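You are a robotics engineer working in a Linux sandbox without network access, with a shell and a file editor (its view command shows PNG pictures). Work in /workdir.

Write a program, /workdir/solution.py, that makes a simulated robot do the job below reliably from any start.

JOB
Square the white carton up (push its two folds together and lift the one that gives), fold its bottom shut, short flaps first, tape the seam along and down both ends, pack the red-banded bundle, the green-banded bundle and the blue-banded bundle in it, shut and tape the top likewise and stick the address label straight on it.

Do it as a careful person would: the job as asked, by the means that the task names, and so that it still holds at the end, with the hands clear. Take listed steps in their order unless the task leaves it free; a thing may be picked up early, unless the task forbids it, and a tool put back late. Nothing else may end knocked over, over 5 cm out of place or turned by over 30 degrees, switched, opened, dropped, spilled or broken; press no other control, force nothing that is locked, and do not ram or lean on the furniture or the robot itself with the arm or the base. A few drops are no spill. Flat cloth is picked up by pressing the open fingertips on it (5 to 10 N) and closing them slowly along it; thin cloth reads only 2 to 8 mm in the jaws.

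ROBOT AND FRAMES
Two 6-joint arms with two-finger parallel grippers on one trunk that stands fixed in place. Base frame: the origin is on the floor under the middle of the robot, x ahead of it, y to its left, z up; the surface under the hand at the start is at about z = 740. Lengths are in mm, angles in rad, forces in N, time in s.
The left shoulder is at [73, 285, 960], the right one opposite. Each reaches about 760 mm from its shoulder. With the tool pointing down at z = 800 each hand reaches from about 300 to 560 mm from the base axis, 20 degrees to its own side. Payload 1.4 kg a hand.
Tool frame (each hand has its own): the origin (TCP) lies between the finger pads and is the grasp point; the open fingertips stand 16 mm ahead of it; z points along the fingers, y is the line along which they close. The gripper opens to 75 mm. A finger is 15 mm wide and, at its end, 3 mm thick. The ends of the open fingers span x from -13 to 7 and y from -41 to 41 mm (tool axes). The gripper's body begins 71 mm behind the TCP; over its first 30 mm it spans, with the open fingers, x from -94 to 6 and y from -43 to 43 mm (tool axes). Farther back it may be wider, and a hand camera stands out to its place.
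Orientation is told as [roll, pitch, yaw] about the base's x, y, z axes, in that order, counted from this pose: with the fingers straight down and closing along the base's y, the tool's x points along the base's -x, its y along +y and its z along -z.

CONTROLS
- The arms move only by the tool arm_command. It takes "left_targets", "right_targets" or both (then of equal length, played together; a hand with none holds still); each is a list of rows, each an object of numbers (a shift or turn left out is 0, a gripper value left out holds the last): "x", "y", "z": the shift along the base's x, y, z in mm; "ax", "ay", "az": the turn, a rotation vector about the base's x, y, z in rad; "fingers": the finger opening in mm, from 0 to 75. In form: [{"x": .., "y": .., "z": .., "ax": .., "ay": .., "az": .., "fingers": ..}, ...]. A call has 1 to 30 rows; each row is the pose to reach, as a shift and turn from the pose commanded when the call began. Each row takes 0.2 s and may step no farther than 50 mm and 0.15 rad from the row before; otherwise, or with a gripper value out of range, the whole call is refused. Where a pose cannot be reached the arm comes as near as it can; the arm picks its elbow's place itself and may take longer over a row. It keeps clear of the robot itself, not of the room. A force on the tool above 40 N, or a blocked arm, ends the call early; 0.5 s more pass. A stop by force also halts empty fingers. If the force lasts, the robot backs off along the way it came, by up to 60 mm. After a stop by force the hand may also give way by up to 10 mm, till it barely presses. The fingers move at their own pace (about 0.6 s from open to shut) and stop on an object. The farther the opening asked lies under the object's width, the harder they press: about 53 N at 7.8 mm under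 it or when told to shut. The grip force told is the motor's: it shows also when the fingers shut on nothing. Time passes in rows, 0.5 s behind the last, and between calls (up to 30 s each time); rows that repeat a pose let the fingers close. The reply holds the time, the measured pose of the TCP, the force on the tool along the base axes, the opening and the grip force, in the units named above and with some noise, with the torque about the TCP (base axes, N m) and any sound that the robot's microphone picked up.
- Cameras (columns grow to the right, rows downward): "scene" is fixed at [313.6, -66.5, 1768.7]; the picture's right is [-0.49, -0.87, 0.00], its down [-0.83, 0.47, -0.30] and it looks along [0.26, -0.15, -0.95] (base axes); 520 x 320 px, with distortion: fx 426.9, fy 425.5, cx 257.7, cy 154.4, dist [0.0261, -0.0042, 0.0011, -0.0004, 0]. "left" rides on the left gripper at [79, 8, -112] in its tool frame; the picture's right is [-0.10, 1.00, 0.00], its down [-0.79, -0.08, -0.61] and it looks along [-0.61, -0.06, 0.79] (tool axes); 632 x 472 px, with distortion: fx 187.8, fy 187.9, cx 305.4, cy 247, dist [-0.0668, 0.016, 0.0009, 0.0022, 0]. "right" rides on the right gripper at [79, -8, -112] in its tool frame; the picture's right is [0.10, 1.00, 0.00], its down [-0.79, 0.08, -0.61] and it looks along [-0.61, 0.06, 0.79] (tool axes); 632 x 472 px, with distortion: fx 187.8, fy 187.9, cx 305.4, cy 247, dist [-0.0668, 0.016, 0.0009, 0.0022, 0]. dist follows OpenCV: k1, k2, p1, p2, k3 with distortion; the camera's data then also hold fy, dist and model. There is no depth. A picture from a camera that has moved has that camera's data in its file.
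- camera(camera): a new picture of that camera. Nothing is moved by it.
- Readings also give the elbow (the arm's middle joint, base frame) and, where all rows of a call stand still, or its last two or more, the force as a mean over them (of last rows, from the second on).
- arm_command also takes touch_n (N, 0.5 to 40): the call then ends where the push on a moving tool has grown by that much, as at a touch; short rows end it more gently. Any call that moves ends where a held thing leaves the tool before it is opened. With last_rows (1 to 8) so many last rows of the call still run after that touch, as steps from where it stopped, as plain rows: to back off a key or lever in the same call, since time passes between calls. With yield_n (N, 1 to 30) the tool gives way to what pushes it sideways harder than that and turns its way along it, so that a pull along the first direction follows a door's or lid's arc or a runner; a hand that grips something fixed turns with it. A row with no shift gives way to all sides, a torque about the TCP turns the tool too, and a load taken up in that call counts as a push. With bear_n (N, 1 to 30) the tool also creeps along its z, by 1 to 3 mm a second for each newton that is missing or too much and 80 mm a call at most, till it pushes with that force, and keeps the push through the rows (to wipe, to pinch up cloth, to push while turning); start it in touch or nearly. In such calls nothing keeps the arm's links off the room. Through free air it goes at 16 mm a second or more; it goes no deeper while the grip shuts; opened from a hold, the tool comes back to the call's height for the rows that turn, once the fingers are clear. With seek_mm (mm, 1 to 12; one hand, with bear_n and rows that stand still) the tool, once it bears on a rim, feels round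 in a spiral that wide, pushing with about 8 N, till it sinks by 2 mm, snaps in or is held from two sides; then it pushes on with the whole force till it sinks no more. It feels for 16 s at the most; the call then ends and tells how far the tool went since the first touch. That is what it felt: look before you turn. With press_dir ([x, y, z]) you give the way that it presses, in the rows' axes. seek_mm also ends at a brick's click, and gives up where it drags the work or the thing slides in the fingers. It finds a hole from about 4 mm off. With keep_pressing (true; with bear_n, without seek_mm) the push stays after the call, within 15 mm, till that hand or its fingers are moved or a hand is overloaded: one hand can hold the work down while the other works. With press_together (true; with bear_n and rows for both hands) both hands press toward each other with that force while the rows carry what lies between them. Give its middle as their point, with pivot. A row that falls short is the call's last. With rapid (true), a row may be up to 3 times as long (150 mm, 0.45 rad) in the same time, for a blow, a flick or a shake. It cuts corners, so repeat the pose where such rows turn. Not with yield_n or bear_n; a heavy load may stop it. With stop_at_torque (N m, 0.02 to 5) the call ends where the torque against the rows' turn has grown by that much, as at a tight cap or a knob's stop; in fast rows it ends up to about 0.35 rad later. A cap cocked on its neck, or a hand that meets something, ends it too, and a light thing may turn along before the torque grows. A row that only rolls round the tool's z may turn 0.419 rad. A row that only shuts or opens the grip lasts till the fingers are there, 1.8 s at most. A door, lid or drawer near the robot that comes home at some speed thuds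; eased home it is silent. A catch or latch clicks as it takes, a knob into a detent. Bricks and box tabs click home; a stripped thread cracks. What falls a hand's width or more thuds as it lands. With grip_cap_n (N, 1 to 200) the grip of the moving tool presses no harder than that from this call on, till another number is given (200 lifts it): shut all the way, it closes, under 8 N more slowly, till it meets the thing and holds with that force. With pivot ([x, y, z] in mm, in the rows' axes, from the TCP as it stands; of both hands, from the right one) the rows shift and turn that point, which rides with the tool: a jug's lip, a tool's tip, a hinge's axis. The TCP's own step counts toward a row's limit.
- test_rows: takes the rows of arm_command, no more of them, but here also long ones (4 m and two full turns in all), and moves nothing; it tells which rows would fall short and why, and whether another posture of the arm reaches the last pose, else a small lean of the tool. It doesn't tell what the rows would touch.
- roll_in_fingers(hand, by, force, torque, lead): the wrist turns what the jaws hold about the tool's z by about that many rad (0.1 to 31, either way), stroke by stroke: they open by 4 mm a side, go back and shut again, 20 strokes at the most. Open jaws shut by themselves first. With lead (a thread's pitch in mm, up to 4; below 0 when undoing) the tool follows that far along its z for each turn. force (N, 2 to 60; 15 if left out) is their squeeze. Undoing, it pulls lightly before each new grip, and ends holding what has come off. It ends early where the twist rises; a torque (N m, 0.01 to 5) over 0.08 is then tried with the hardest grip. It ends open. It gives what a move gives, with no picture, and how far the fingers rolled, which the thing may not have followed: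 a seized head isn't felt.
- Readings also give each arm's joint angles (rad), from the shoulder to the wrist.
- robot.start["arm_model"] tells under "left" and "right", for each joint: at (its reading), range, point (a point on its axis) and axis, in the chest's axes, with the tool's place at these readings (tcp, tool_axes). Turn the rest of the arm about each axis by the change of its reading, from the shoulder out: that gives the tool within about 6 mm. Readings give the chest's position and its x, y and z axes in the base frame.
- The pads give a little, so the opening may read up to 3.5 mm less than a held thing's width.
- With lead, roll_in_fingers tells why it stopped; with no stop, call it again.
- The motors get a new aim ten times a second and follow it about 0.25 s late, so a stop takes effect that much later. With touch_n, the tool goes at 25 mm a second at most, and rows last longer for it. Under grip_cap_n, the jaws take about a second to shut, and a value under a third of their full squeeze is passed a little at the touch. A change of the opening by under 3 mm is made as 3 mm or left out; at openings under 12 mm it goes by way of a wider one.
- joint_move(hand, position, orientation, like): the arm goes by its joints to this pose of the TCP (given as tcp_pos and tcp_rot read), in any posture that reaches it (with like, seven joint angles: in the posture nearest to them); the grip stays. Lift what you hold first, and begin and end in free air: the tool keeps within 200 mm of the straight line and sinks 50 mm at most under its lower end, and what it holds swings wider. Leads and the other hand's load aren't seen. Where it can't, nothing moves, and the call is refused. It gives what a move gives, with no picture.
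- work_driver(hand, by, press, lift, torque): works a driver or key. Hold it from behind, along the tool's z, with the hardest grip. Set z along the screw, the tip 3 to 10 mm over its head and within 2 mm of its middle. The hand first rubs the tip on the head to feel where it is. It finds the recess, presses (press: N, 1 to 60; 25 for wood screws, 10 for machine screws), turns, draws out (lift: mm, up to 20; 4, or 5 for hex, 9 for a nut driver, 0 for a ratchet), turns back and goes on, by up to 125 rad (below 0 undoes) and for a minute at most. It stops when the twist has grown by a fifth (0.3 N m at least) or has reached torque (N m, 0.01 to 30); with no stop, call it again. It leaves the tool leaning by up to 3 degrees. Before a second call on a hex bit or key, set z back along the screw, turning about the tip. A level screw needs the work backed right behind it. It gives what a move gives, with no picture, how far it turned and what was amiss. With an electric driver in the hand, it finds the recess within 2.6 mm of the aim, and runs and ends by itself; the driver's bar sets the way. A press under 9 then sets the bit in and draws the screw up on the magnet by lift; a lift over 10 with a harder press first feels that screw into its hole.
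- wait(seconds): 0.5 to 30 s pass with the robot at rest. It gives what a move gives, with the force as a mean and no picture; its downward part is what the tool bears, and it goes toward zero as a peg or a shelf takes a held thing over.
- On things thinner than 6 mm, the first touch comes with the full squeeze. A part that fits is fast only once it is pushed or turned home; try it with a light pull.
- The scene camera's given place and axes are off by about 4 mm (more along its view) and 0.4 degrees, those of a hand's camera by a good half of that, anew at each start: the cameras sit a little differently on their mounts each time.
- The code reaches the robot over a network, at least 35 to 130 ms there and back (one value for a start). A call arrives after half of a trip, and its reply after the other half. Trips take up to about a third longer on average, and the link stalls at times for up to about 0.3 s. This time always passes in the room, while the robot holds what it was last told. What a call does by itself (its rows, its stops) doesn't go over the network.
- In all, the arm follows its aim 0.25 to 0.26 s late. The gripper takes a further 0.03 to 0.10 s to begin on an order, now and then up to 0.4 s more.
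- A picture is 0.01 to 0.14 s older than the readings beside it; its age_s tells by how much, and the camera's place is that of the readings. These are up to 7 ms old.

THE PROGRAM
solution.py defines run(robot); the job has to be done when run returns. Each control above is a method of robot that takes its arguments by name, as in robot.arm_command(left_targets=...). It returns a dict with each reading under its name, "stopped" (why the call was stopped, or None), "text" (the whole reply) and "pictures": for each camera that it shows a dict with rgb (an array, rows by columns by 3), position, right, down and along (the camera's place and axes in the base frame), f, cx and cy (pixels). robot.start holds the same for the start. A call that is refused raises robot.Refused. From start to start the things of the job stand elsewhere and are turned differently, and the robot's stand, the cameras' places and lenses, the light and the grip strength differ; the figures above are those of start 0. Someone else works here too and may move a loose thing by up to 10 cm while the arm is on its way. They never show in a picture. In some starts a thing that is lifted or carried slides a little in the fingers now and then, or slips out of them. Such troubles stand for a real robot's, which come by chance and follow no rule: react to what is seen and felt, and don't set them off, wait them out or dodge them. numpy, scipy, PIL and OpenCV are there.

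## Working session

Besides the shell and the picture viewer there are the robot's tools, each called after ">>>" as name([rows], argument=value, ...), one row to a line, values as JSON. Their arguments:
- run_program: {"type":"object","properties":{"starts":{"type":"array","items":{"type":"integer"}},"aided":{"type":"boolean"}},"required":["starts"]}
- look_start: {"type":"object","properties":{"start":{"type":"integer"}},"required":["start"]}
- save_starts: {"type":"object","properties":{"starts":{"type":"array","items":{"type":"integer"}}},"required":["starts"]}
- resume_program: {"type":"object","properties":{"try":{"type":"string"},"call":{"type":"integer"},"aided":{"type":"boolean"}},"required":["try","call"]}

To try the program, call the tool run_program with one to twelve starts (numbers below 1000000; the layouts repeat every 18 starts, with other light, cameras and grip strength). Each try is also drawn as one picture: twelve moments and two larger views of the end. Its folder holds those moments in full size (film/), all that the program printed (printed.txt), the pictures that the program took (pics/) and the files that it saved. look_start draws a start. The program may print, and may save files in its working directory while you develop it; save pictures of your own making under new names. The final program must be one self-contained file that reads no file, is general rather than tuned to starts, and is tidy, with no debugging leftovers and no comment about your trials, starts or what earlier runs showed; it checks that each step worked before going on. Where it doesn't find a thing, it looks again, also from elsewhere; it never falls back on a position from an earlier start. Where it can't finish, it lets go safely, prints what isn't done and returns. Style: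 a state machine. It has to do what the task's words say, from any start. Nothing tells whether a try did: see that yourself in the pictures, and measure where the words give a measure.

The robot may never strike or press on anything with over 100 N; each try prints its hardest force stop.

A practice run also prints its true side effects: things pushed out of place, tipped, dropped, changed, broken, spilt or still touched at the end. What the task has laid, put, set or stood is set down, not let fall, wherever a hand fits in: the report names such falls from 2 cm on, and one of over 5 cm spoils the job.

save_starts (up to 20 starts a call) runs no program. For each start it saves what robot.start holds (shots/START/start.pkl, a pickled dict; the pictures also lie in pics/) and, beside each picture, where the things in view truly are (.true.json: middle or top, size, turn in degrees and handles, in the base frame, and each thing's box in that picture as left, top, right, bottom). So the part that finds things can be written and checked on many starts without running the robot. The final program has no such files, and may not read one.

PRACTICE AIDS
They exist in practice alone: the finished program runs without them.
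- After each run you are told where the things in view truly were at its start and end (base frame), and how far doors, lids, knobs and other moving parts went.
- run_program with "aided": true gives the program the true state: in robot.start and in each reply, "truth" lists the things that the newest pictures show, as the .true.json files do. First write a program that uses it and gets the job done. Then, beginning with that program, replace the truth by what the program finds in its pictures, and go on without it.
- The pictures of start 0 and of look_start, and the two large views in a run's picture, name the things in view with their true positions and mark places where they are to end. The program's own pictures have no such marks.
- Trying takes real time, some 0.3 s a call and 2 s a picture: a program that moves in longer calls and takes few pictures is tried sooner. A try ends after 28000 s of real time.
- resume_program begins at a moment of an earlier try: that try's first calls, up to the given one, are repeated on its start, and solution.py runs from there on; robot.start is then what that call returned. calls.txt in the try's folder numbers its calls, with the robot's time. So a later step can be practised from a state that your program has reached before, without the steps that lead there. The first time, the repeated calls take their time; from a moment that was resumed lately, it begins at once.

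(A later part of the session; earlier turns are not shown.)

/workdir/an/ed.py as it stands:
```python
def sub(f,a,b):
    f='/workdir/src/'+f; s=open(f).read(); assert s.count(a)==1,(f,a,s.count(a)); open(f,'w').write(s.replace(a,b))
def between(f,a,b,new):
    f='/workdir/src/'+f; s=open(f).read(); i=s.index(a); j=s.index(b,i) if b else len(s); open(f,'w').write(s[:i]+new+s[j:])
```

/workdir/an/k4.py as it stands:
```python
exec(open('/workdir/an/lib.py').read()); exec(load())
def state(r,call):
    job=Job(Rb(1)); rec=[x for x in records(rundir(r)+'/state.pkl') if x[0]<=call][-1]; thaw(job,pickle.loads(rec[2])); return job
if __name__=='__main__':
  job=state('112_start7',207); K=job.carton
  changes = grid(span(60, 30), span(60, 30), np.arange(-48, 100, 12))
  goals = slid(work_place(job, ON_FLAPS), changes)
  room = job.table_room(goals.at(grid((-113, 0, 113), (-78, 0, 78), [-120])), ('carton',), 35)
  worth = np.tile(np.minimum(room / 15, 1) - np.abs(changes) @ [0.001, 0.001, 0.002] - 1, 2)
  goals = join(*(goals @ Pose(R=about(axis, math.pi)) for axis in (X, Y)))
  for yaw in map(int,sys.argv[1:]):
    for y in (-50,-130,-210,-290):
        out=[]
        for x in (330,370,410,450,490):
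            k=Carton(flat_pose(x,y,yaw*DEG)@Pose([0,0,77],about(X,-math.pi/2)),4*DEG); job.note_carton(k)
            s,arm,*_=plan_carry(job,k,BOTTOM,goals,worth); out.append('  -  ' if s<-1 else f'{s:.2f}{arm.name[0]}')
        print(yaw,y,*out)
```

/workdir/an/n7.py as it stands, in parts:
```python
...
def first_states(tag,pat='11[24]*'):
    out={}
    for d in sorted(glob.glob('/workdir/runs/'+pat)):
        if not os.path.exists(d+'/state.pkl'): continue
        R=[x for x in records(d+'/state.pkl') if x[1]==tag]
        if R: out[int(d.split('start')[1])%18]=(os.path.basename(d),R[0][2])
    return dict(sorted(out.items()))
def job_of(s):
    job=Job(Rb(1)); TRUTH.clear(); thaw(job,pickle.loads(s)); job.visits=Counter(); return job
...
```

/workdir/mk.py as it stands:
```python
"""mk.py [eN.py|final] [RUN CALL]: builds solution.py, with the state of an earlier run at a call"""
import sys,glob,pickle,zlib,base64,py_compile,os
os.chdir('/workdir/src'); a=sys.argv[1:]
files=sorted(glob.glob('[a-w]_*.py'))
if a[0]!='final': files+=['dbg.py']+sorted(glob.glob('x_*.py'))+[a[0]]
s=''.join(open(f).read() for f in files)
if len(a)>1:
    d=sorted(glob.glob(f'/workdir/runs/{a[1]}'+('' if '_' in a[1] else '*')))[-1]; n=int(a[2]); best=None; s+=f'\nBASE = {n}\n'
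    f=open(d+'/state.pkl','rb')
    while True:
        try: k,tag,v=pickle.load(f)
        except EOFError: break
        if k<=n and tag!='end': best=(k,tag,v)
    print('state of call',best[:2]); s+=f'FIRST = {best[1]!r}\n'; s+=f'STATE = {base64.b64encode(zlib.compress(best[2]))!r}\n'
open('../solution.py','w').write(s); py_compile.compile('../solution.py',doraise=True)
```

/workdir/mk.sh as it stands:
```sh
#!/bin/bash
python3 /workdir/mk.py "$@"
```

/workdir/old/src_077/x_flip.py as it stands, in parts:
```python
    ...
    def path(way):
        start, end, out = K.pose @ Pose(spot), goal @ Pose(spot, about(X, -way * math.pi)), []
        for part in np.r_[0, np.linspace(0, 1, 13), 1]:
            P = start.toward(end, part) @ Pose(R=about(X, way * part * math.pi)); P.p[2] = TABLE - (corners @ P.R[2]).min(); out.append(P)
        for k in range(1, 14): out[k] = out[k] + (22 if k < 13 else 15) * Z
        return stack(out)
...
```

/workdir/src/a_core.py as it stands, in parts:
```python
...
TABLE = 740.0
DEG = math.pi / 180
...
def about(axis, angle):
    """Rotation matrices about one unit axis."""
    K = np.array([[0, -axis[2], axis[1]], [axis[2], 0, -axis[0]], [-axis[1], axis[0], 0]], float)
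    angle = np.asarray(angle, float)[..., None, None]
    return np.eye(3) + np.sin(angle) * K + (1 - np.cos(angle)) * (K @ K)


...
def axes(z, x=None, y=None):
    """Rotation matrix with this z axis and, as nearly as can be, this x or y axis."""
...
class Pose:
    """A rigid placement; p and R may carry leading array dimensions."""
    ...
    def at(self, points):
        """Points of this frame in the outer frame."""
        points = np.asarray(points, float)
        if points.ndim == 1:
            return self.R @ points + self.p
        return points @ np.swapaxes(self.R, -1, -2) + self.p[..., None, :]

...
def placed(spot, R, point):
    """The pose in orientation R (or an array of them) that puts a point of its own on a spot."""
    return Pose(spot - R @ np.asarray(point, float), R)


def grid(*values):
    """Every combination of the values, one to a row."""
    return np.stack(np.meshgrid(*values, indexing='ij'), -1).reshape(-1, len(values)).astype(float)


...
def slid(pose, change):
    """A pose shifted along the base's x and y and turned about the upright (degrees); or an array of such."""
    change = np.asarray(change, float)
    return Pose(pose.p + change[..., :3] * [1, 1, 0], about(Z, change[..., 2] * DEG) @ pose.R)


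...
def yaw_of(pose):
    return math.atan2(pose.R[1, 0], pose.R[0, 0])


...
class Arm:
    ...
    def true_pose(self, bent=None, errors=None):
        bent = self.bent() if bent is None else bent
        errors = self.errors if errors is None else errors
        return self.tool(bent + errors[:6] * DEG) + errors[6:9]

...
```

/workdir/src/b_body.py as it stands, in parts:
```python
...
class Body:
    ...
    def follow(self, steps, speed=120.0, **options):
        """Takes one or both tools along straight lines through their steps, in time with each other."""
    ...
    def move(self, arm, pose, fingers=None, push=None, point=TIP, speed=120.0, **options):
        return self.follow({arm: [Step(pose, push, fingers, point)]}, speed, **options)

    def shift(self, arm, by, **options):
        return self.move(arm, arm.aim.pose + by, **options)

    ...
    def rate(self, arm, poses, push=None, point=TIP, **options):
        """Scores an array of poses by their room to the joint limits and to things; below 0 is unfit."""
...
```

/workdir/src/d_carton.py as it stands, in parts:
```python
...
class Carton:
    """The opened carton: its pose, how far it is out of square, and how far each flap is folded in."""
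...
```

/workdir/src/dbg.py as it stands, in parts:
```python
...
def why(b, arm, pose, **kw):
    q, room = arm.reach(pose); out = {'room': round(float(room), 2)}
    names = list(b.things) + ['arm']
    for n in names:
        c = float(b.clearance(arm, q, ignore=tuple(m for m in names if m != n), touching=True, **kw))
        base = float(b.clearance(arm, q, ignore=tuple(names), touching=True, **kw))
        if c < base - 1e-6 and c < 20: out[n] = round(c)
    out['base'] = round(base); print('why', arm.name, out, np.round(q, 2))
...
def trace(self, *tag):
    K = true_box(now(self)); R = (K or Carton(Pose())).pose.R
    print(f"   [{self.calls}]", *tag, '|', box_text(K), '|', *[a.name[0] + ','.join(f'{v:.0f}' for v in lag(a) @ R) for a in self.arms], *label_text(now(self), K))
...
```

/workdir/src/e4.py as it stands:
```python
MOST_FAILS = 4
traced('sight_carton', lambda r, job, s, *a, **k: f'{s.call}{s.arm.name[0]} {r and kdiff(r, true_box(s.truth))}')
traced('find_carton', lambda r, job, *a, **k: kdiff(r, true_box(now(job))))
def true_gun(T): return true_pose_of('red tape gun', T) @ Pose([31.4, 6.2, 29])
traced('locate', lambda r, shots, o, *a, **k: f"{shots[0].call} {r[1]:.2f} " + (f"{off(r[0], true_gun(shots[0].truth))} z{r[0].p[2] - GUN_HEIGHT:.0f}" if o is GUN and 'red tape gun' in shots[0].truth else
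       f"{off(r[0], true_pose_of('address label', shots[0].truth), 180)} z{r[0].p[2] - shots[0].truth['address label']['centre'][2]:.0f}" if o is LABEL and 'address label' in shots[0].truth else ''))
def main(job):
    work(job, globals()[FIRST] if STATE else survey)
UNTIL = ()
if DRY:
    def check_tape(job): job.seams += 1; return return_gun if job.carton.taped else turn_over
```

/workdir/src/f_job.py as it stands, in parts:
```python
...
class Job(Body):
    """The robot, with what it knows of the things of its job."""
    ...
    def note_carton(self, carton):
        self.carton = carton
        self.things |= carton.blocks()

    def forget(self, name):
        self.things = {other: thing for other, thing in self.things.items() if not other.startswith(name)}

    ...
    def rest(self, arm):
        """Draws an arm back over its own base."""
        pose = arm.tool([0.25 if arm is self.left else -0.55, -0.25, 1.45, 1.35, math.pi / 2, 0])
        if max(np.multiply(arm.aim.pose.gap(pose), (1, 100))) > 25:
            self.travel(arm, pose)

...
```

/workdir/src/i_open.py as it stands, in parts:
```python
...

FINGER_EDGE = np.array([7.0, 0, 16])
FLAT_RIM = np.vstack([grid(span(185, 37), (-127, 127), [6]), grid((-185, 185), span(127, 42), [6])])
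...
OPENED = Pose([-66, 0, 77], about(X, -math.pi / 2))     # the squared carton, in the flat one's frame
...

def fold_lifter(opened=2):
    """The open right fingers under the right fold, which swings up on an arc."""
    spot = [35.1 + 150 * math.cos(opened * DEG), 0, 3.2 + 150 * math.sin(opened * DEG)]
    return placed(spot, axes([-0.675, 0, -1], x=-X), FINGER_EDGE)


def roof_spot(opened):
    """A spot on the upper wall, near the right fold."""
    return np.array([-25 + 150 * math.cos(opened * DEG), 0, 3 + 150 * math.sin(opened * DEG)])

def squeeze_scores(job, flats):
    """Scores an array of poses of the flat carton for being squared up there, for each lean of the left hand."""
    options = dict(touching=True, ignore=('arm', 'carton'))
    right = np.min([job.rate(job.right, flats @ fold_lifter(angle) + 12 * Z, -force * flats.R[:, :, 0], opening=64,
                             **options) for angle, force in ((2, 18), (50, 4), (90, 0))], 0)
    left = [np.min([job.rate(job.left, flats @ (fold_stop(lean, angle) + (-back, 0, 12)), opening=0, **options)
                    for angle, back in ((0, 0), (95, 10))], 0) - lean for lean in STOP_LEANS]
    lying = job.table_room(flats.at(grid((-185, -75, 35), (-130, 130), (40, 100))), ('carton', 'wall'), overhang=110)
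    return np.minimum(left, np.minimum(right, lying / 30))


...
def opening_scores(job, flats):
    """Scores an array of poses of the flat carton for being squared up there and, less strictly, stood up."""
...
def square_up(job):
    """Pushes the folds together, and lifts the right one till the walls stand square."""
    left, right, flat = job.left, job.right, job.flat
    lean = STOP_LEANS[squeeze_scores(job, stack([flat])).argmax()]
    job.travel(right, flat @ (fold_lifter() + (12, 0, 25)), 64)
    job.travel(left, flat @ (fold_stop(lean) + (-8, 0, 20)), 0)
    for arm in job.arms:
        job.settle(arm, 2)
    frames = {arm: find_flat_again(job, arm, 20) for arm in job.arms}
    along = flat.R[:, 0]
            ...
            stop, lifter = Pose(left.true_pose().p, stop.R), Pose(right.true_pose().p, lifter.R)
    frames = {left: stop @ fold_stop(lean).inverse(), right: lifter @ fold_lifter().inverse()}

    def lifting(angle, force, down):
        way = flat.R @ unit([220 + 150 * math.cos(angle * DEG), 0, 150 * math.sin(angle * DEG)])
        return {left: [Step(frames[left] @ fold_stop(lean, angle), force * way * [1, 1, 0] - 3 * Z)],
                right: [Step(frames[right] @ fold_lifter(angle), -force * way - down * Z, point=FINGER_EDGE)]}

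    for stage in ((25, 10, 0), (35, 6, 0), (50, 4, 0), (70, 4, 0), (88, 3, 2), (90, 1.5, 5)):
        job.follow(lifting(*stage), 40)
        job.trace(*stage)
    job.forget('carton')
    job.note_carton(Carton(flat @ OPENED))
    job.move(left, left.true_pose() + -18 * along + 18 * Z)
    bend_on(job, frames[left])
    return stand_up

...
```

```bash
cd /workdir && cat src/d_carton.py | head -120; sed -n 1,110p src/j_stand.py
```

```text
# ---------------------------------------------------------------- the carton

HALF = np.array([110.0, 75.0, 50.5])    # inner half sizes; x along the seam, z toward the top flaps
BOARD, FLAP = 3.0, 77.0
SIDES = {'left': -X, 'right': X, 'front': -Y, 'back': Y}
SHORT, LONG = ('left', 'right'), ('front', 'back')
TOP, BOTTOM = 1, -1
ON_FLAPS, ON_BOTTOM = TABLE + HALF[2] + FLAP, TABLE + HALF[2] + BOARD    # the height of its middle as it stands


def half_width(side):
    return HALF[1] if side in SHORT else HALF[0]


def cut_edges(width):
    """The three cut edges of both faces of a flap, and the far side of the brown strip on its free edge."""
    rows = []
    for z, face in ((BOARD, Z), (0, -Z)):
        rows += edge((-width, FLAP, z), (width, FLAP, z), Y, face, spacing=7)
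        rows += edge((-width, FLAP, z), (width, FLAP, z), -face, Y, face, spacing=10)
        for s in (1, -1):
            rows += edge((s * width, 0, z), (s * width, FLAP, z), s * X, face, spacing=7)
    return Outline(whiteness, rows)


CUT_EDGES = {side: cut_edges(half_width(side) - 2.4) for side in SIDES}
CREASES = {(side, s): Outline(whiteness, edge((-half_width(side), s, BOARD), (half_width(side), s, BOARD), s * Y,
                                              spacing=7)) for side in SIDES for s in (1, -1)}
CORNERS = {(side, s): Outline(whiteness, edge((s * (half_width(side) + 1), -48, BOARD),
                                              (s * (half_width(side) + 1), 48, BOARD), s * X, spacing=7))
           for side in SIDES for s in (1, -1)}


class Carton:
    """The opened carton: its pose, how far it is out of square, and how far each flap is folded in."""

    def __init__(self, pose, skew=0.0, angles=None):
        self.pose, self.skew = pose, skew
        self.angles = {(side, end): 0.0 for side in SIDES for end in (TOP, BOTTOM)} | (angles or {})

    @property
    def taped(self):
        return self.angles['front', BOTTOM] > 1

    @property
    def closing(self):
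        """Whether a long flap at the top has been folded over the short ones."""
        return max(self.angles[side, TOP] for side in LONG) > 20 * DEG

    @property
    def lid(self):
        """The frame in the middle of the opening at its top, under the long flaps when they are shut."""
        return self.pose @ Pose(HALF[2] * Z)

    def at(self, pose):
        return Carton(pose, self.skew, self.angles)

    def folded(self, angles):
        return Carton(self.pose, self.skew, self.angles | angles)

    def righted(self):
        """The standing carton with its sides and ends renamed, so that its top is up and its left is to the left."""
        carton = self
        for axis, wrong in ((X, self.pose.R[2, 2] < 0), (Z, self.pose.R[1, 0] > 0)):
            if wrong:
                R = about(axis, math.pi)
                names = {side: max(SIDES, key=lambda other: SIDES[other] @ R @ SIDES[side]) for side in SIDES}
                angles = {(names[side], end * round(R[2, 2])): angle for (side, end), angle in carton.angles.items()}
                carton = Carton(carton.pose @ Pose(R=R), carton.skew * R[2, 2], angles)
        return carton

    def wall(self, side, end=TOP):
        """The frame in the middle of a wall's inner face: y toward one end, z outward."""
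        n, leaning = SIDES[side], about(Z, self.skew) @ SIDES[side]
        middle, out = (n * HALF[0], leaning) if side in SHORT else (leaning * HALF[1], n)
        return self.pose @ Pose(middle, axes(out, y=end * Z))

    def flap(self, side, end, angle=None):
        """The frame in the middle of a flap's crease: y toward its free edge, z out of its outer face."""
        angle = self.angles[side, end] if angle is None else angle
        return self.wall(side, end) @ Pose([0, 46.5 if side in SHORT else 50.5, 0], about(X, -angle))

    def blocks(self):
        parts = {}
        for side in SIDES:
            width = half_width(side)
            parts[f'carton {side} wall'] = block(self.wall(side), (-width, -50.5, 0), (width, 50.5, BOARD))
            for end in (TOP, BOTTOM):
                parts[f'carton {side} flap {end}'] = block(self.flap(side, end), (3 - width, 0, 0),
                                                           (width - 3, FLAP, BOARD))
        return parts

    def balls(self):
        spots = [part.pose.at(grid(span(part.half[0] - 4, 40), span(part.half[1] - 4, 40), [0]))
                 for part in self.blocks().values()]
        return np.insert(np.vstack(spots), 3, 5, 1)

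    def outline(self, without=()):
        """The edges at which the white board may stand out from what lies behind it."""
        walls, parts = {side: self.wall(side) for side in SIDES}, []
        for side, wall in walls.items():
            for s in (1, -1):
                neighbour = max(walls.values(), key=lambda other: s * other.R[:, 2] @ wall.R[:, 0])
                parts.append(CORNERS[side, s].at(wall).beside(neighbour.R[:, 2]))
            for end in (end for end in (TOP, BOTTOM) if (side, end) not in without):
                flap, cut = self.flap(side, end), CUT_EDGES[side]
                shut = sum(self.angles[other, end] > 85 * DEG for other in LONG)
                if shut and (side in SHORT or end == BOTTOM):
                    cut = cut[:0]
                elif shut == 2:
                    cut = cut[cut.points[:, 1] < FLAP - 1]
                parts += [cut.at(flap), CREASES[side, -1].at(flap).beside(wall.R[:, 2]),
                          CREASES[side, 1].at(self.flap(side, end, 0)).beside(flap.R[:, 2])]
        return Outline(whiteness, np.vstack([part.rows for part in parts]))


def flap_angle(shot, carton, side, angles):
    """The one of some angles at which the edges of a top flap show best; the nearer to its last, the better."""


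# ---------------------------------------------------------------- standing the carton up

def carton_corners(carton):
    return np.vstack([carton.flap(side, end).at(grid((-half_width(side), half_width(side)), (0, FLAP), [0]))
                      for side, end in carton.angles])


def sight_carton(job, shot, reach, loose=(), rise=0.01, guesses=({},)):
    """The carton as it shows in a picture, or None. Guesses hold angles of its flaps, the likeliest first."""
    others = [thing for name, thing in job.things.items() if not name.startswith(('carton', 'wall'))]
    fits = [locate_carton(shot, job.carton.folded(angles), reach, dict(loose), rise, others) for angles in guesses]
    found, part = max(fits, key=lambda one: one[1] + 0.08 * (one is fits[0]))
    if part < 0.38:
        return None
    job.note_carton(found.at(found.pose + (job.carton.pose.p - found.pose.p) * Z))
    return found


def find_carton(job, loose=(), guesses=({},)):
    """Looks for the carton from one place above it after another, till two pictures agree."""
    seen, reach = {}, 45
    for number in range(6):
        corners = carton_corners(job.carton)
        corners = corners[corners[:, 2] > corners[:, 2].max() - 85]
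        shot = job.look_from(job.right, corners, (210, 340), 0.65, number > 0)
        found = sight_carton(job, shot, reach, loose, guesses=guesses)
        for earlier, other in seen.items() if found else ():
            if norm(carton_corners(found) - carton_corners(other)).max() < 14:
                both = (fit_carton([earlier, shot], one, loose) for one in (found, other))
                job.note_carton(max(both, key=lambda one: one[1])[0])
                return job.carton
        seen, reach = (seen | {shot: found}, 45) if found else (seen, 130)
    raise Failed('the carton is not to be seen')


def glance(job, arm):
    """The carton as an arm sees it from where it stands, so that the arm's errors there drop out."""
    return sight_carton(job, job.shot(arm), 30, rise=4) or job.carton


def hover(job, arm, pose, fingers, eye=None):
    """Brings a hand to a pose that is given by a function of the carton, and gives the carton as seen then."""
    job.travel(arm, pose(job.carton), fingers)
    carton = glance(job, eye or arm)
    job.move(arm, pose(carton))
    job.settle(arm, 1.5)
    return carton


def hand_room(carton, poses, opening, ignore=()):
    """How far the hand keeps from the carton at each of the tool poses."""
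    balls = hand_balls(opening)
    centres = poses.at(balls[:, :3])
    return np.min([(part.distance(centres) - balls[:, 3]).min(-1) for name, part in carton.blocks().items()
                   if not name.startswith(ignore)], 0)


def pinches(carton, end):
    """Tool poses, in the carton's frame, that take one of the flaps at one of its ends by the free edge."""
    turns = np.concatenate([about(Z, span(72, 8) * DEG) @ axes(-Y, y=s * Z) for s in (1, -1)])
    return join(*(carton.at(Pose()).flap(side, end) @ placed([x, FLAP - 10, BOARD / 2], turns, [-3, 0, 4])
                  for side in SIDES for x in span(half_width(side) - 21, 18)))


def plan_carry(job, carton, end, goals, worth):
    """The score, the arm, the pinch at one end and the goal that serve best to carry the carton."""
    grips, options = pinches(carton, end), []
    room = np.minimum(hand_room(carton.at(Pose()), grips, 24) / 10, 1 - 0.2 * (np.abs(grips.p[:, 0]) > 95))
    grips, room = grips[room > 0.25], room[room > 0.25]
    for arm in job.arms:
        ease = dict(opening=24, touching=True, ignore=('arm', 'carton'))
        first = np.min([room] + [job.rate(arm, carton.pose @ grips @ Pose(-back * Z), **ease) for back in (0, 40)], 0)
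        among = np.argsort(-first)[:120]
        ends = goals[:, None] @ grips[among]
        last = np.minimum(np.minimum(arm.reach(ends)[1], arm.reach(ends + 40 * Z)[1]) / 0.25, 1)
        score = np.minimum(last, first[among])
        score = np.where(score > 0.25, score + 0.2 * (last + first[among]) + worth[:, None], -9)
        i, j = np.unravel_index(np.argsort(-score, axis=None)[:80], score.shape)
        score = np.where(job.rate(arm, ends[i, j], **ease) > 0.4, score[i, j], -9)
        options.append((score.max(), arm, grips[among[j[score.argmax()]]], goals[i[score.argmax()]]))
    return max(options, key=lambda option: option[0])


def carry_carton(job, arm, grip, goal):
    """Takes the carton by a flap and stands it at a goal."""
    back = Pose(-40 * Z)
    job.rest(job.other(arm))
    pose = hover(job, arm, lambda seen: seen.pose @ grip @ back, 30).pose @ grip
    job.move(arm, pose, speed=50)
    job.settle(arm, 2.5, 1)
    job.trace('at the flap')
    if not 1 < job.grip(arm, 0) < 5:
        job.move(arm, pose @ back, 30)
        raise Failed("the carton's flap was not gripped")
    job.take(arm, 'carton', grip, job.carton.at(Pose()).balls(), 0.9)
    job.shift(arm, 30 * Z, speed=60)
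    job.trace('lifted')
    set_carton_down(job, arm, goal)


def set_carton_down(job, arm, goal):
    pose = goal @ arm.grasp
    job.travel(arm, pose + 30 * Z, pace=0.7)
    job.settle(arm, 3, 1)
    job.trace('carried')
    job.move(arm, pose, speed=40)
    job.move(arm, pose, push=-1.5 * Z, speed=40)
    job.trace('down')
```

```bash
cd /workdir && cat > an/o4.py <<'EOF'
exec(open('/workdir/an/n7.py').read())
Job.trace=lambda *a:0
def lifter(opened,pitch=0):
    spot = [35.1 + 150 * math.cos(opened * DEG), 0, 3.2 + 150 * math.sin(opened * DEG)]
    return placed(spot, about(Y,-pitch*DEG)@axes([-0.675, 0, -1], x=-X), FINGER_EDGE)
print(lifter(90,34).R[:,2])
xs, ys, yaws = range(290, 471, 12), range(-340, -87, 12), range(-116, -79, 4)
goals = slid(Pose(TABLE * Z), grid(xs, ys, yaws))
for n,(r,s) in first_states('shelve',"11[246]*").items():
    job=job_of(s); job.forget('bundle'); base=np.clip(opening_scores(job,goals),-0.1,1); out=[]
    ok=base>0
    for name,keys in (('none',[]),('old',[(143,0)]),('p0',[(137,0)]),('p17',[(115,17),(137,17)]),('p34',[(115,17),(137,34)])):
        sc=base.copy()
        for a,p in keys: sc[ok]=np.minimum(sc[ok],job.rate(job.right,goals[ok]@lifter(a,p)+12*Z,opening=64,touching=True,ignore=('arm','carton')))
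        sm=uniform_filter(np.clip(sc,-.1,1).reshape(len(xs),len(ys),-1),3,mode='constant').ravel(); G=goals[sm.argmax()]
        out.append(f"{name} {sm.max():.2f} ({G.p[0]:.0f},{G.p[1]:.0f},{yaw_of(G)/DEG:.0f})")
    print(n,*out,flush=True)
EOF
python3 an/o4.py
```

```text
[-0.  0. -1.]
0 none 0.85 (386,-280,-104) old 0.85 (386,-280,-104) p0 0.85 (386,-280,-104) p17 0.85 (386,-280,-104) p34 0.74 (398,-280,-100)
1 none 0.87 (434,-184,-104) old 0.51 (434,-184,-96) p0 0.56 (434,-184,-96) p17 0.45 (434,-184,-96) p34 0.23 (434,-184,-92)
2 none 0.93 (386,-232,-100) old 0.92 (398,-244,-100) p0 0.93 (386,-232,-100) p17 0.89 (398,-244,-100) p34 0.63 (398,-256,-96)
3 none 0.92 (362,-244,-108) old 0.80 (362,-244,-104) p0 0.85 (362,-244,-104) p17 0.68 (362,-256,-104) p34 0.35 (362,-280,-104)
4 none 0.91 (374,-244,-104) old 0.83 (374,-256,-104) p0 0.87 (374,-256,-104) p17 0.69 (374,-268,-104) p34 0.27 (362,-268,-100)
5 none 0.49 (386,-100,-100) old 0.05 (338,-136,-84) p0 0.09 (338,-112,-84) p17 0.03 (338,-148,-84) p34 -0.02 (326,-160,-80)
6 none 0.63 (350,-196,-104) old 0.39 (338,-232,-104) p0 0.43 (338,-232,-104) p17 0.29 (338,-244,-104) p34 0.03 (314,-256,-100)
7 none 0.85 (410,-124,-100) old 0.02 (386,-136,-92) p0 0.06 (398,-124,-92) p17 0.00 (422,-88,-88) p34 -0.03 (290,-340,-80)
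8 none 0.31 (350,-196,-108) old 0.13 (326,-208,-100) p0 0.16 (326,-208,-100) p17 0.08 (314,-220,-100) p34 -0.03 (290,-340,-80)
9 none 0.97 (386,-160,-104) old 0.11 (350,-184,-96) p0 0.16 (350,-184,-96) p17 0.02 (338,-184,-92) p34 -0.03 (290,-340,-80)
10 none 0.99 (386,-220,-100) old 0.96 (386,-244,-100) p0 0.98 (386,-244,-100) p17 0.92 (386,-256,-100) p34 0.65 (386,-268,-100)
11 none 1.00 (386,-148,-104) old 0.33 (362,-112,-84) p0 0.39 (374,-196,-100) p17 0.27 (350,-124,-84) p34 0.06 (362,-124,-80)
12 none 0.88 (422,-208,-100) old 0.78 (422,-208,-96) p0 0.81 (410,-208,-96) p17 0.70 (422,-208,-96) p34 0.49 (410,-220,-92)
13 none 0.47 (350,-196,-108) old 0.07 (326,-232,-108) p0 0.12 (326,-232,-108) p17 0.01 (314,-232,-104) p34 -0.03 (290,-340,-80)
14 none 0.55 (350,-196,-104) old 0.22 (338,-244,-104) p0 0.28 (338,-232,-104) p17 0.12 (326,-244,-100) p34 -0.03 (290,-340,-80)
15 none 0.90 (362,-232,-104) old 0.81 (362,-244,-104) p0 0.86 (362,-244,-104) p17 0.70 (362,-256,-104) p34 0.35 (350,-280,-104)
16 none 0.77 (362,-220,-108) old 0.28 (338,-256,-108) p0 0.35 (338,-256,-108) p17 0.18 (326,-256,-104) p34 -0.03 (290,-340,-80)
17 none 0.67 (410,-268,-104) old 0.67 (410,-268,-104) p0 0.67 (410,-268,-104) p17 0.65 (410,-268,-104) p34 0.39 (410,-268,-100)
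```

```bash
cd /workdir && cat > an/o5.py <<'EOF'
exec(open('/workdir/an/o4.py').read().split("xs, ys")[0])
S=first_states('shelve',"11[246]*")
for n,g in ((1,(434,-184,-104)),(5,(386,-100,-100)),(7,(410,-124,-100)),(8,(350,-196,-108)),(9,(386,-160,-104)),(11,(386,-148,-104)),(13,(350,-196,-108)),(14,(350,-196,-104))):
    job=job_of(S[n][1]); job.forget('bundle'); job.forget('carton'); G=slid(Pose(TABLE*Z),g)
    for a,p in ((95,0),(137,0),(137,-17)):
        print(n,a,p,end=' '); why(job,job.right,G@lifter(a,p)+12*Z,opening=64)
EOF
python3 an/o5.py | sed "s/why right//; s/'//g"
```

```text
[-0.  0. -1.]
1 95 0  {room: 0.36, base: 101} [-0.14  0.35  1.92  0.83  0.96  1.65]
1 137 0  {room: 0.04, base: 112} [0.12 0.48 1.95 0.49 1.01 1.97]
1 137 -17  {room: 0.03, base: 85} [0.04 0.56 2.09 0.18 0.72 1.98]
5 95 0  {room: 0.1, base: 107} [0.11 0.18 2.14 0.66 0.97 1.96]
5 137 0  {room: -0.21, base: 115} [0.39 0.39 2.1  0.34 1.04 2.27]
5 137 -17  {room: -0.26, base: 85} [ 0.31  0.47  2.28 -0.1   0.78  2.32]
7 95 0  {room: 0.23, base: 105} [0.05 0.26 2.04 0.7  1.04 1.8 ]
7 137 0  {room: -0.08, base: 113} [0.33 0.43 2.03 0.38 1.1  2.11]
7 137 -17  {room: -0.12, base: 85} [ 0.25  0.51  2.19 -0.01  0.83  2.15]
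8 95 0  {room: 0.39, base: 101} [-0.21 -0.04  2.35  0.74  1.02  1.67]
8 137 0  {room: -0.05, base: 114} [0.17 0.13 2.42 0.27 1.09 2.11]
8 137 -17  {room: -0.04, base: 85} [ 0.07  0.26  2.56 -0.12  0.8   2.1 ]
9 95 0  {room: 0.24, base: 106} [-0.07  0.15  2.17  0.7   0.99  1.82]
9 137 0  {room: -0.12, base: 115} [0.24 0.32 2.19 0.31 1.06 2.18]
9 137 -17  {room: -0.14, base: 85} [ 0.15  0.42  2.34 -0.07  0.77  2.2 ]
11 95 0  {room: 0.24, base: 107} [-0.04  0.15  2.17  0.67  0.97  1.79]
11 137 0  {room: -0.1, base: 116} [0.26 0.34 2.17 0.3  1.04 2.13]
11 137 -17  {room: -0.13, base: 85} [ 0.17  0.43  2.33 -0.1   0.76  2.16]
13 95 0  {room: 0.37, base: 105} [-0.21 -0.    2.32  0.71  1.01  1.66]
13 137 0  {room: -0.06, base: 116} [0.16 0.16 2.38 0.25 1.07 2.08]
13 137 -17  {room: -0.05, base: 85} [ 0.06  0.28  2.53 -0.14  0.78  2.08]
14 95 0  {room: 0.41, base: 102} [-0.23  0.05  2.27  0.8   1.01  1.65]
14 137 0  {room: -0.02, base: 115} [0.13 0.18 2.37 0.34 1.05 2.08]
14 137 -17  {room: 0.01, base: 85} [0.03 0.3  2.49 0.01 0.75 2.05]
```

```bash
cd /workdir && cat > /tmp/e.py <<'EOF'
import sys; sys.path.insert(0,'/workdir/an')
from ed import *
between('i_open.py','def fold_lifter','def squeeze_scores','''def fold_lifter(opened=2):
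    """The open right fingers at the right fold, which swings up on an arc; past square they roll about one tip."""
    spot = [35.1 + 150 * math.cos(opened * DEG), 0, 3.2 + 150 * math.sin(opened * DEG)]
    pose = placed(spot, axes([-0.675, 0, -1], x=-X), FINGER_EDGE)
    return placed(pose.at(ONE_EDGE), pose.R @ about(Z, -0.55 * max(opened - 95, 0) * DEG), ONE_EDGE)


''')
sub('i_open.py','FINGER_EDGE = np.array([7.0, 0, 16])','FINGER_EDGE, ONE_EDGE = np.array([[7.0, 0, 16], [7, -33.5, 16]])')
sub('i_open.py','((2, 18), (50, 4), (90, 0))','((2, 18), (50, 4), (95, 0), (138, 0))')
between('i_open.py','    for stage in ((25, 10, 0)',None,'''    for stage in ((25, 10, 0), (35, 6, 0), (50, 4, 0), (70, 4, 0), (90, 3, 2), (95, 1, 5.5)):
        job.follow(lifting(*stage), 40)
        job.trace(*stage)
    job.forget('carton')
    job.note_carton(Carton(flat @ OPENED, 5 * DEG))
    job.move(left, left.true_pose() + -18 * along + 18 * Z)
    job.rest(left)
    for angle, down in ((105, 7), (115, 6), (127, 4.5), (140, 4), (140, 4), (125, 2), (108, 1), (97, 0)):
        job.move(right, frames[right] @ fold_lifter(angle), push=-down * Z, point=ONE_EDGE, speed=50)
        job.trace(angle, down)
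    job.shift(right, 35 * Z + 20 * along, speed=50)
    return stand_up
''')
sub('i_open.py','and lifts the right one till the walls stand square.','lifts the right one, and bends the walls on past square so that they stay.')
EOF
python3 /tmp/e.py; ./mk.sh e4.py; sed -i 's/for name,keys in .*/for name,keys in (("now",[]),):/' an/o4.py; python3 an/o4.py | tr '\n' ';'; for s in 120 117 122 116 121; do echo; echo == $s; awk '/-> shelve/{f=1} /-> place_flat/{exit} f{print}' runs/116_start$s/printed.txt | sed 's/  */ /g; s/|.*|/|/; s/ at: .*//' | grep -v "^shelve:" | cut -c1-120 | tr '\n' ';'; done
```

```text
[-0.  0. -1.];0 now 0.85 (386,-280,-104);1 now 0.87 (434,-184,-104);2 now 0.93 (386,-232,-100);3 now 0.92 (362,-244,-108);4 now 0.91 (374,-244,-104);5 now 0.41 (374,-100,-96);6 now 0.63 (350,-196,-104);7 now 0.81 (410,-124,-100);8 now 0.31 (350,-196,-108);9 now 0.94 (386,-172,-104);10 now 0.99 (386,-220,-100);11 now 0.99 (386,-160,-104);12 now 0.88 (422,-208,-100);13 now 0.47 (350,-196,-108);14 now 0.55 (350,-196,-104);15 now 0.90 (362,-232,-104);16 now 0.77 (362,-220,-108);17 now 0.67 (410,-268,-104);
== 120
[68] -> shelve t=0 real=311; locate 71 1.00 ; FAIL 71 Failed the green-banded bundle is not where it was;[74] -> shelve t=165 real=332; locate 76 1.00 ; [79] at the bundle | l0,-1,1 r0,0,-0; locate 88 0.57 ;[88] -> shelve t=0 real=358; locate 91 1.00 ; [94] at the bundle | l1,2,1 r-0,-0,-0; locate 103 0.50 ;[103] -> shelve t=0 real=393; locate 105 0.98 ; [107] at the bundle | l1,1,1 r0,-2,-1; FAIL 110 Failed the red-banded bundle was not gripped;[113] -> shelve t=233 real=418; locate 115 0.95 ; FAIL 115 Failed the red-banded bundle is not where it was;[118] -> shelve t=245 real=432; FAIL 118 Failed no bundle can be reached;[120] -> shelve t=248 real=439; FAIL 120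 Failed no bundle can be reached;end 120; ;
== 117
[69] -> shelve t=0 real=303; locate 72 1.00 ; [75] at the bundle | l1,2,-0 r0,1,-1; locate 84 0.79 ;[84] -> shelve t=0 real=341; locate 87 1.00 ; [90] at the bundle | l-0,2,1 r0,1,-0; locate 99 0.50 ;[99] -> shelve t=0 real=374; [99] hook 1.01 [ 0.81 -0.14 -0.56] [-21.96 -62.24 0. ] | l-0,2,0 r1,2,1; locate 102 0.98 ; locate 109 0.95 ;[109] -> shelve t=0 real=405; [109] hook 1.72 [ 0.74 0.2 -0.65] [-17.15 -63.73 0. ] | l-1,0,1 r1,-2,0; locate 111 0.71 ; locate 119 1.00 ;[119] -> shelve t=0 real=431; locate 121 0.95 ; [124] at the bundle | l-1,0,0 r-1,-23,1; FAIL 126 Failed the green-banded bundle was not gripped;[129] -> shelve t=262 real=447; locate 131 0.95 ; [134] at the bundle | l0,0,-0 r-0,0,0; locate 143 0.50 ;[143] -> shelve t=0 real=482;
== 122
[69] -> shelve t=0 real=305; locate 72 1.00 ; [75] at the bundle | l0,1,-0 r1,1,1;STOP 77 stopped in row 4 (left hand): the held thing left the tool; the commanded pose is now the measured one; FAIL 79 Failed something has slipped from the left hand;[82] -> shelve t=170 real=333; locate 84 0.96 ; locate 87 1.00 ; [90] at the bundle | l-0,-0,2 r-1,3,1; locate 99 0.76 ;[99] -> shelve t=0 real=364; locate 101 1.00 ; [104] at the bundle | l-0,-1,1 r-0,2,1; locate 113 0.50 ;[113] -> shelve t=0 real=394; [113] hook 1.48 [ 0.55 0.29 -0.78] [-73.37 -96.22 0. ] | l-1,2,1 r-0,2,1;NEAR 115 right wall -13; locate 116 0.80 ;NEAR 117 right wall -14;NEAR 118 right wall -13; locate 122 1.00 ;[122] -> shelve t=0 real=435; locate 124 1.00 ; [126] at the bundle | l-0,1,-0 r-1,-4,0; locate 135 0.50 ;[135] -> shelve t=0 real=461;
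== 116
[69] -> shelve t=0 real=272; locate 72 1.00 ; [75] at the bundle | l-2,-3,1 r1,2,-1;STOP 78 stopped in row 1 (left hand): the held thing left the tool; the commanded pose is now the measured one; FAIL 80 Failed something has slipped from the left hand;[83] -> shelve t=162 real=308; locate 85 1.00 ; locate 87 1.00 ; [90] at the bundle | l1,0,-1 r1,0,0; locate 99 0.60 ;[99] -> shelve t=0 real=344; locate 102 1.00 ; [105] at the bundle | l-1,-2,2 r-1,-1,1; locate 114 0.79 ;[114] -> shelve t=0 real=381; locate 116 1.00 ; [118] at the bundle | l-1,-2,2 r-1,-3,-0; locate 127 0.81 ;[127] -> shelve t=0 real=411;
== 121
[69] -> shelve t=0 real=283; locate 72 1.00 ; [75] at the bundle | l2,-2,0 r-1,1,-1; locate 84 0.81 ;[84] -> shelve t=0 real=331; locate 87 0.76 ; FAIL 87 Failed the green-banded bundle is not where it was;[90] -> shelve t=189 real=349; locate 92 1.00 ; [95] at the bundle | l-1,0,-0 r-0,1,-1; locate 104 0.83 ;[104] -> shelve t=0 real=377; locate 106 1.00 ; [109] at the bundle | l-1,-0,-0 r1,-0,0; locate 118 0.83 ;[118] -> shelve t=0 real=409;
```

```bash
cd /workdir && wc -l src/*.py && cat mk.sh go.sh f.sh p.sh && ls | head -50
```

```text
   353 src/a_core.py
   330 src/b_body.py
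   286 src/c_see.py
   157 src/d_carton.py
   157 src/dbg.py
    16 src/e1.py
     7 src/e2.py
    19 src/e3.py
    11 src/e4.py
    23 src/e5.py
    74 src/e_things.py
   116 src/f_job.py
   119 src/g_survey.py
   255 src/h_bundles.py
   147 src/i_open.py
   197 src/j_stand.py
   142 src/k_shut.py
   191 src/l_gun.py
   176 src/l_tape.py
   110 src/m_flip.py
    67 src/n_pack.py
   229 src/o_label.py
    88 src/w_run.py
  3270 total
#!/bin/bash
python3 /workdir/mk.py "$@"
#!/bin/bash
# go.sh eN.py RUN CALL : build and dry-run
cd /workdir; ./mk.sh $1 $2 $3 && timeout 550 python3 dry.py $2 $3 2>&1 | cut -c1-180 | grep -v '^ *$' | tail -${4:-12}
./mk.sh $1
#!/bin/bash
# f.sh RUN [width]: the failures and stops of each try of a run
for d in $(ls -d /workdir/runs/$1* | sort -V); do echo "== $(basename $d) $(grep -o 'real=[0-9]*' $d/printed.txt | tail -1)"; grep -E "FAIL|STOP|SHORT|LEAN|NEAR|HEARD|Not done|straight|packed," $d/printed.txt | sed "s,  *, ,g; s/ FAIL / /; s/Failed //; s/ at: / @/" | cut -c1-${2:-130} | head -${3:-8}; done
#!/bin/bash
# p.sh RUN [lines] [width]: the tails of what the tries of a run printed
for d in $(ls -d /workdir/runs/$1* | sort -V); do echo "== $(basename $d)"; grep -v '^ *$' $d/printed.txt | sed "s,  *, ,g" | cut -c1-${3:-230} | tail -${2:-6}; done
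__pycache__
an
crop.py
dev
dry.py
f.sh
film.py
go.sh
kin0.py
lg.py
mk.py
mk.sh
old
p.sh
p2.sh
p3.sh
pics
pr.sh
runs
shots
show.py
solution.py
src
start0
v
```

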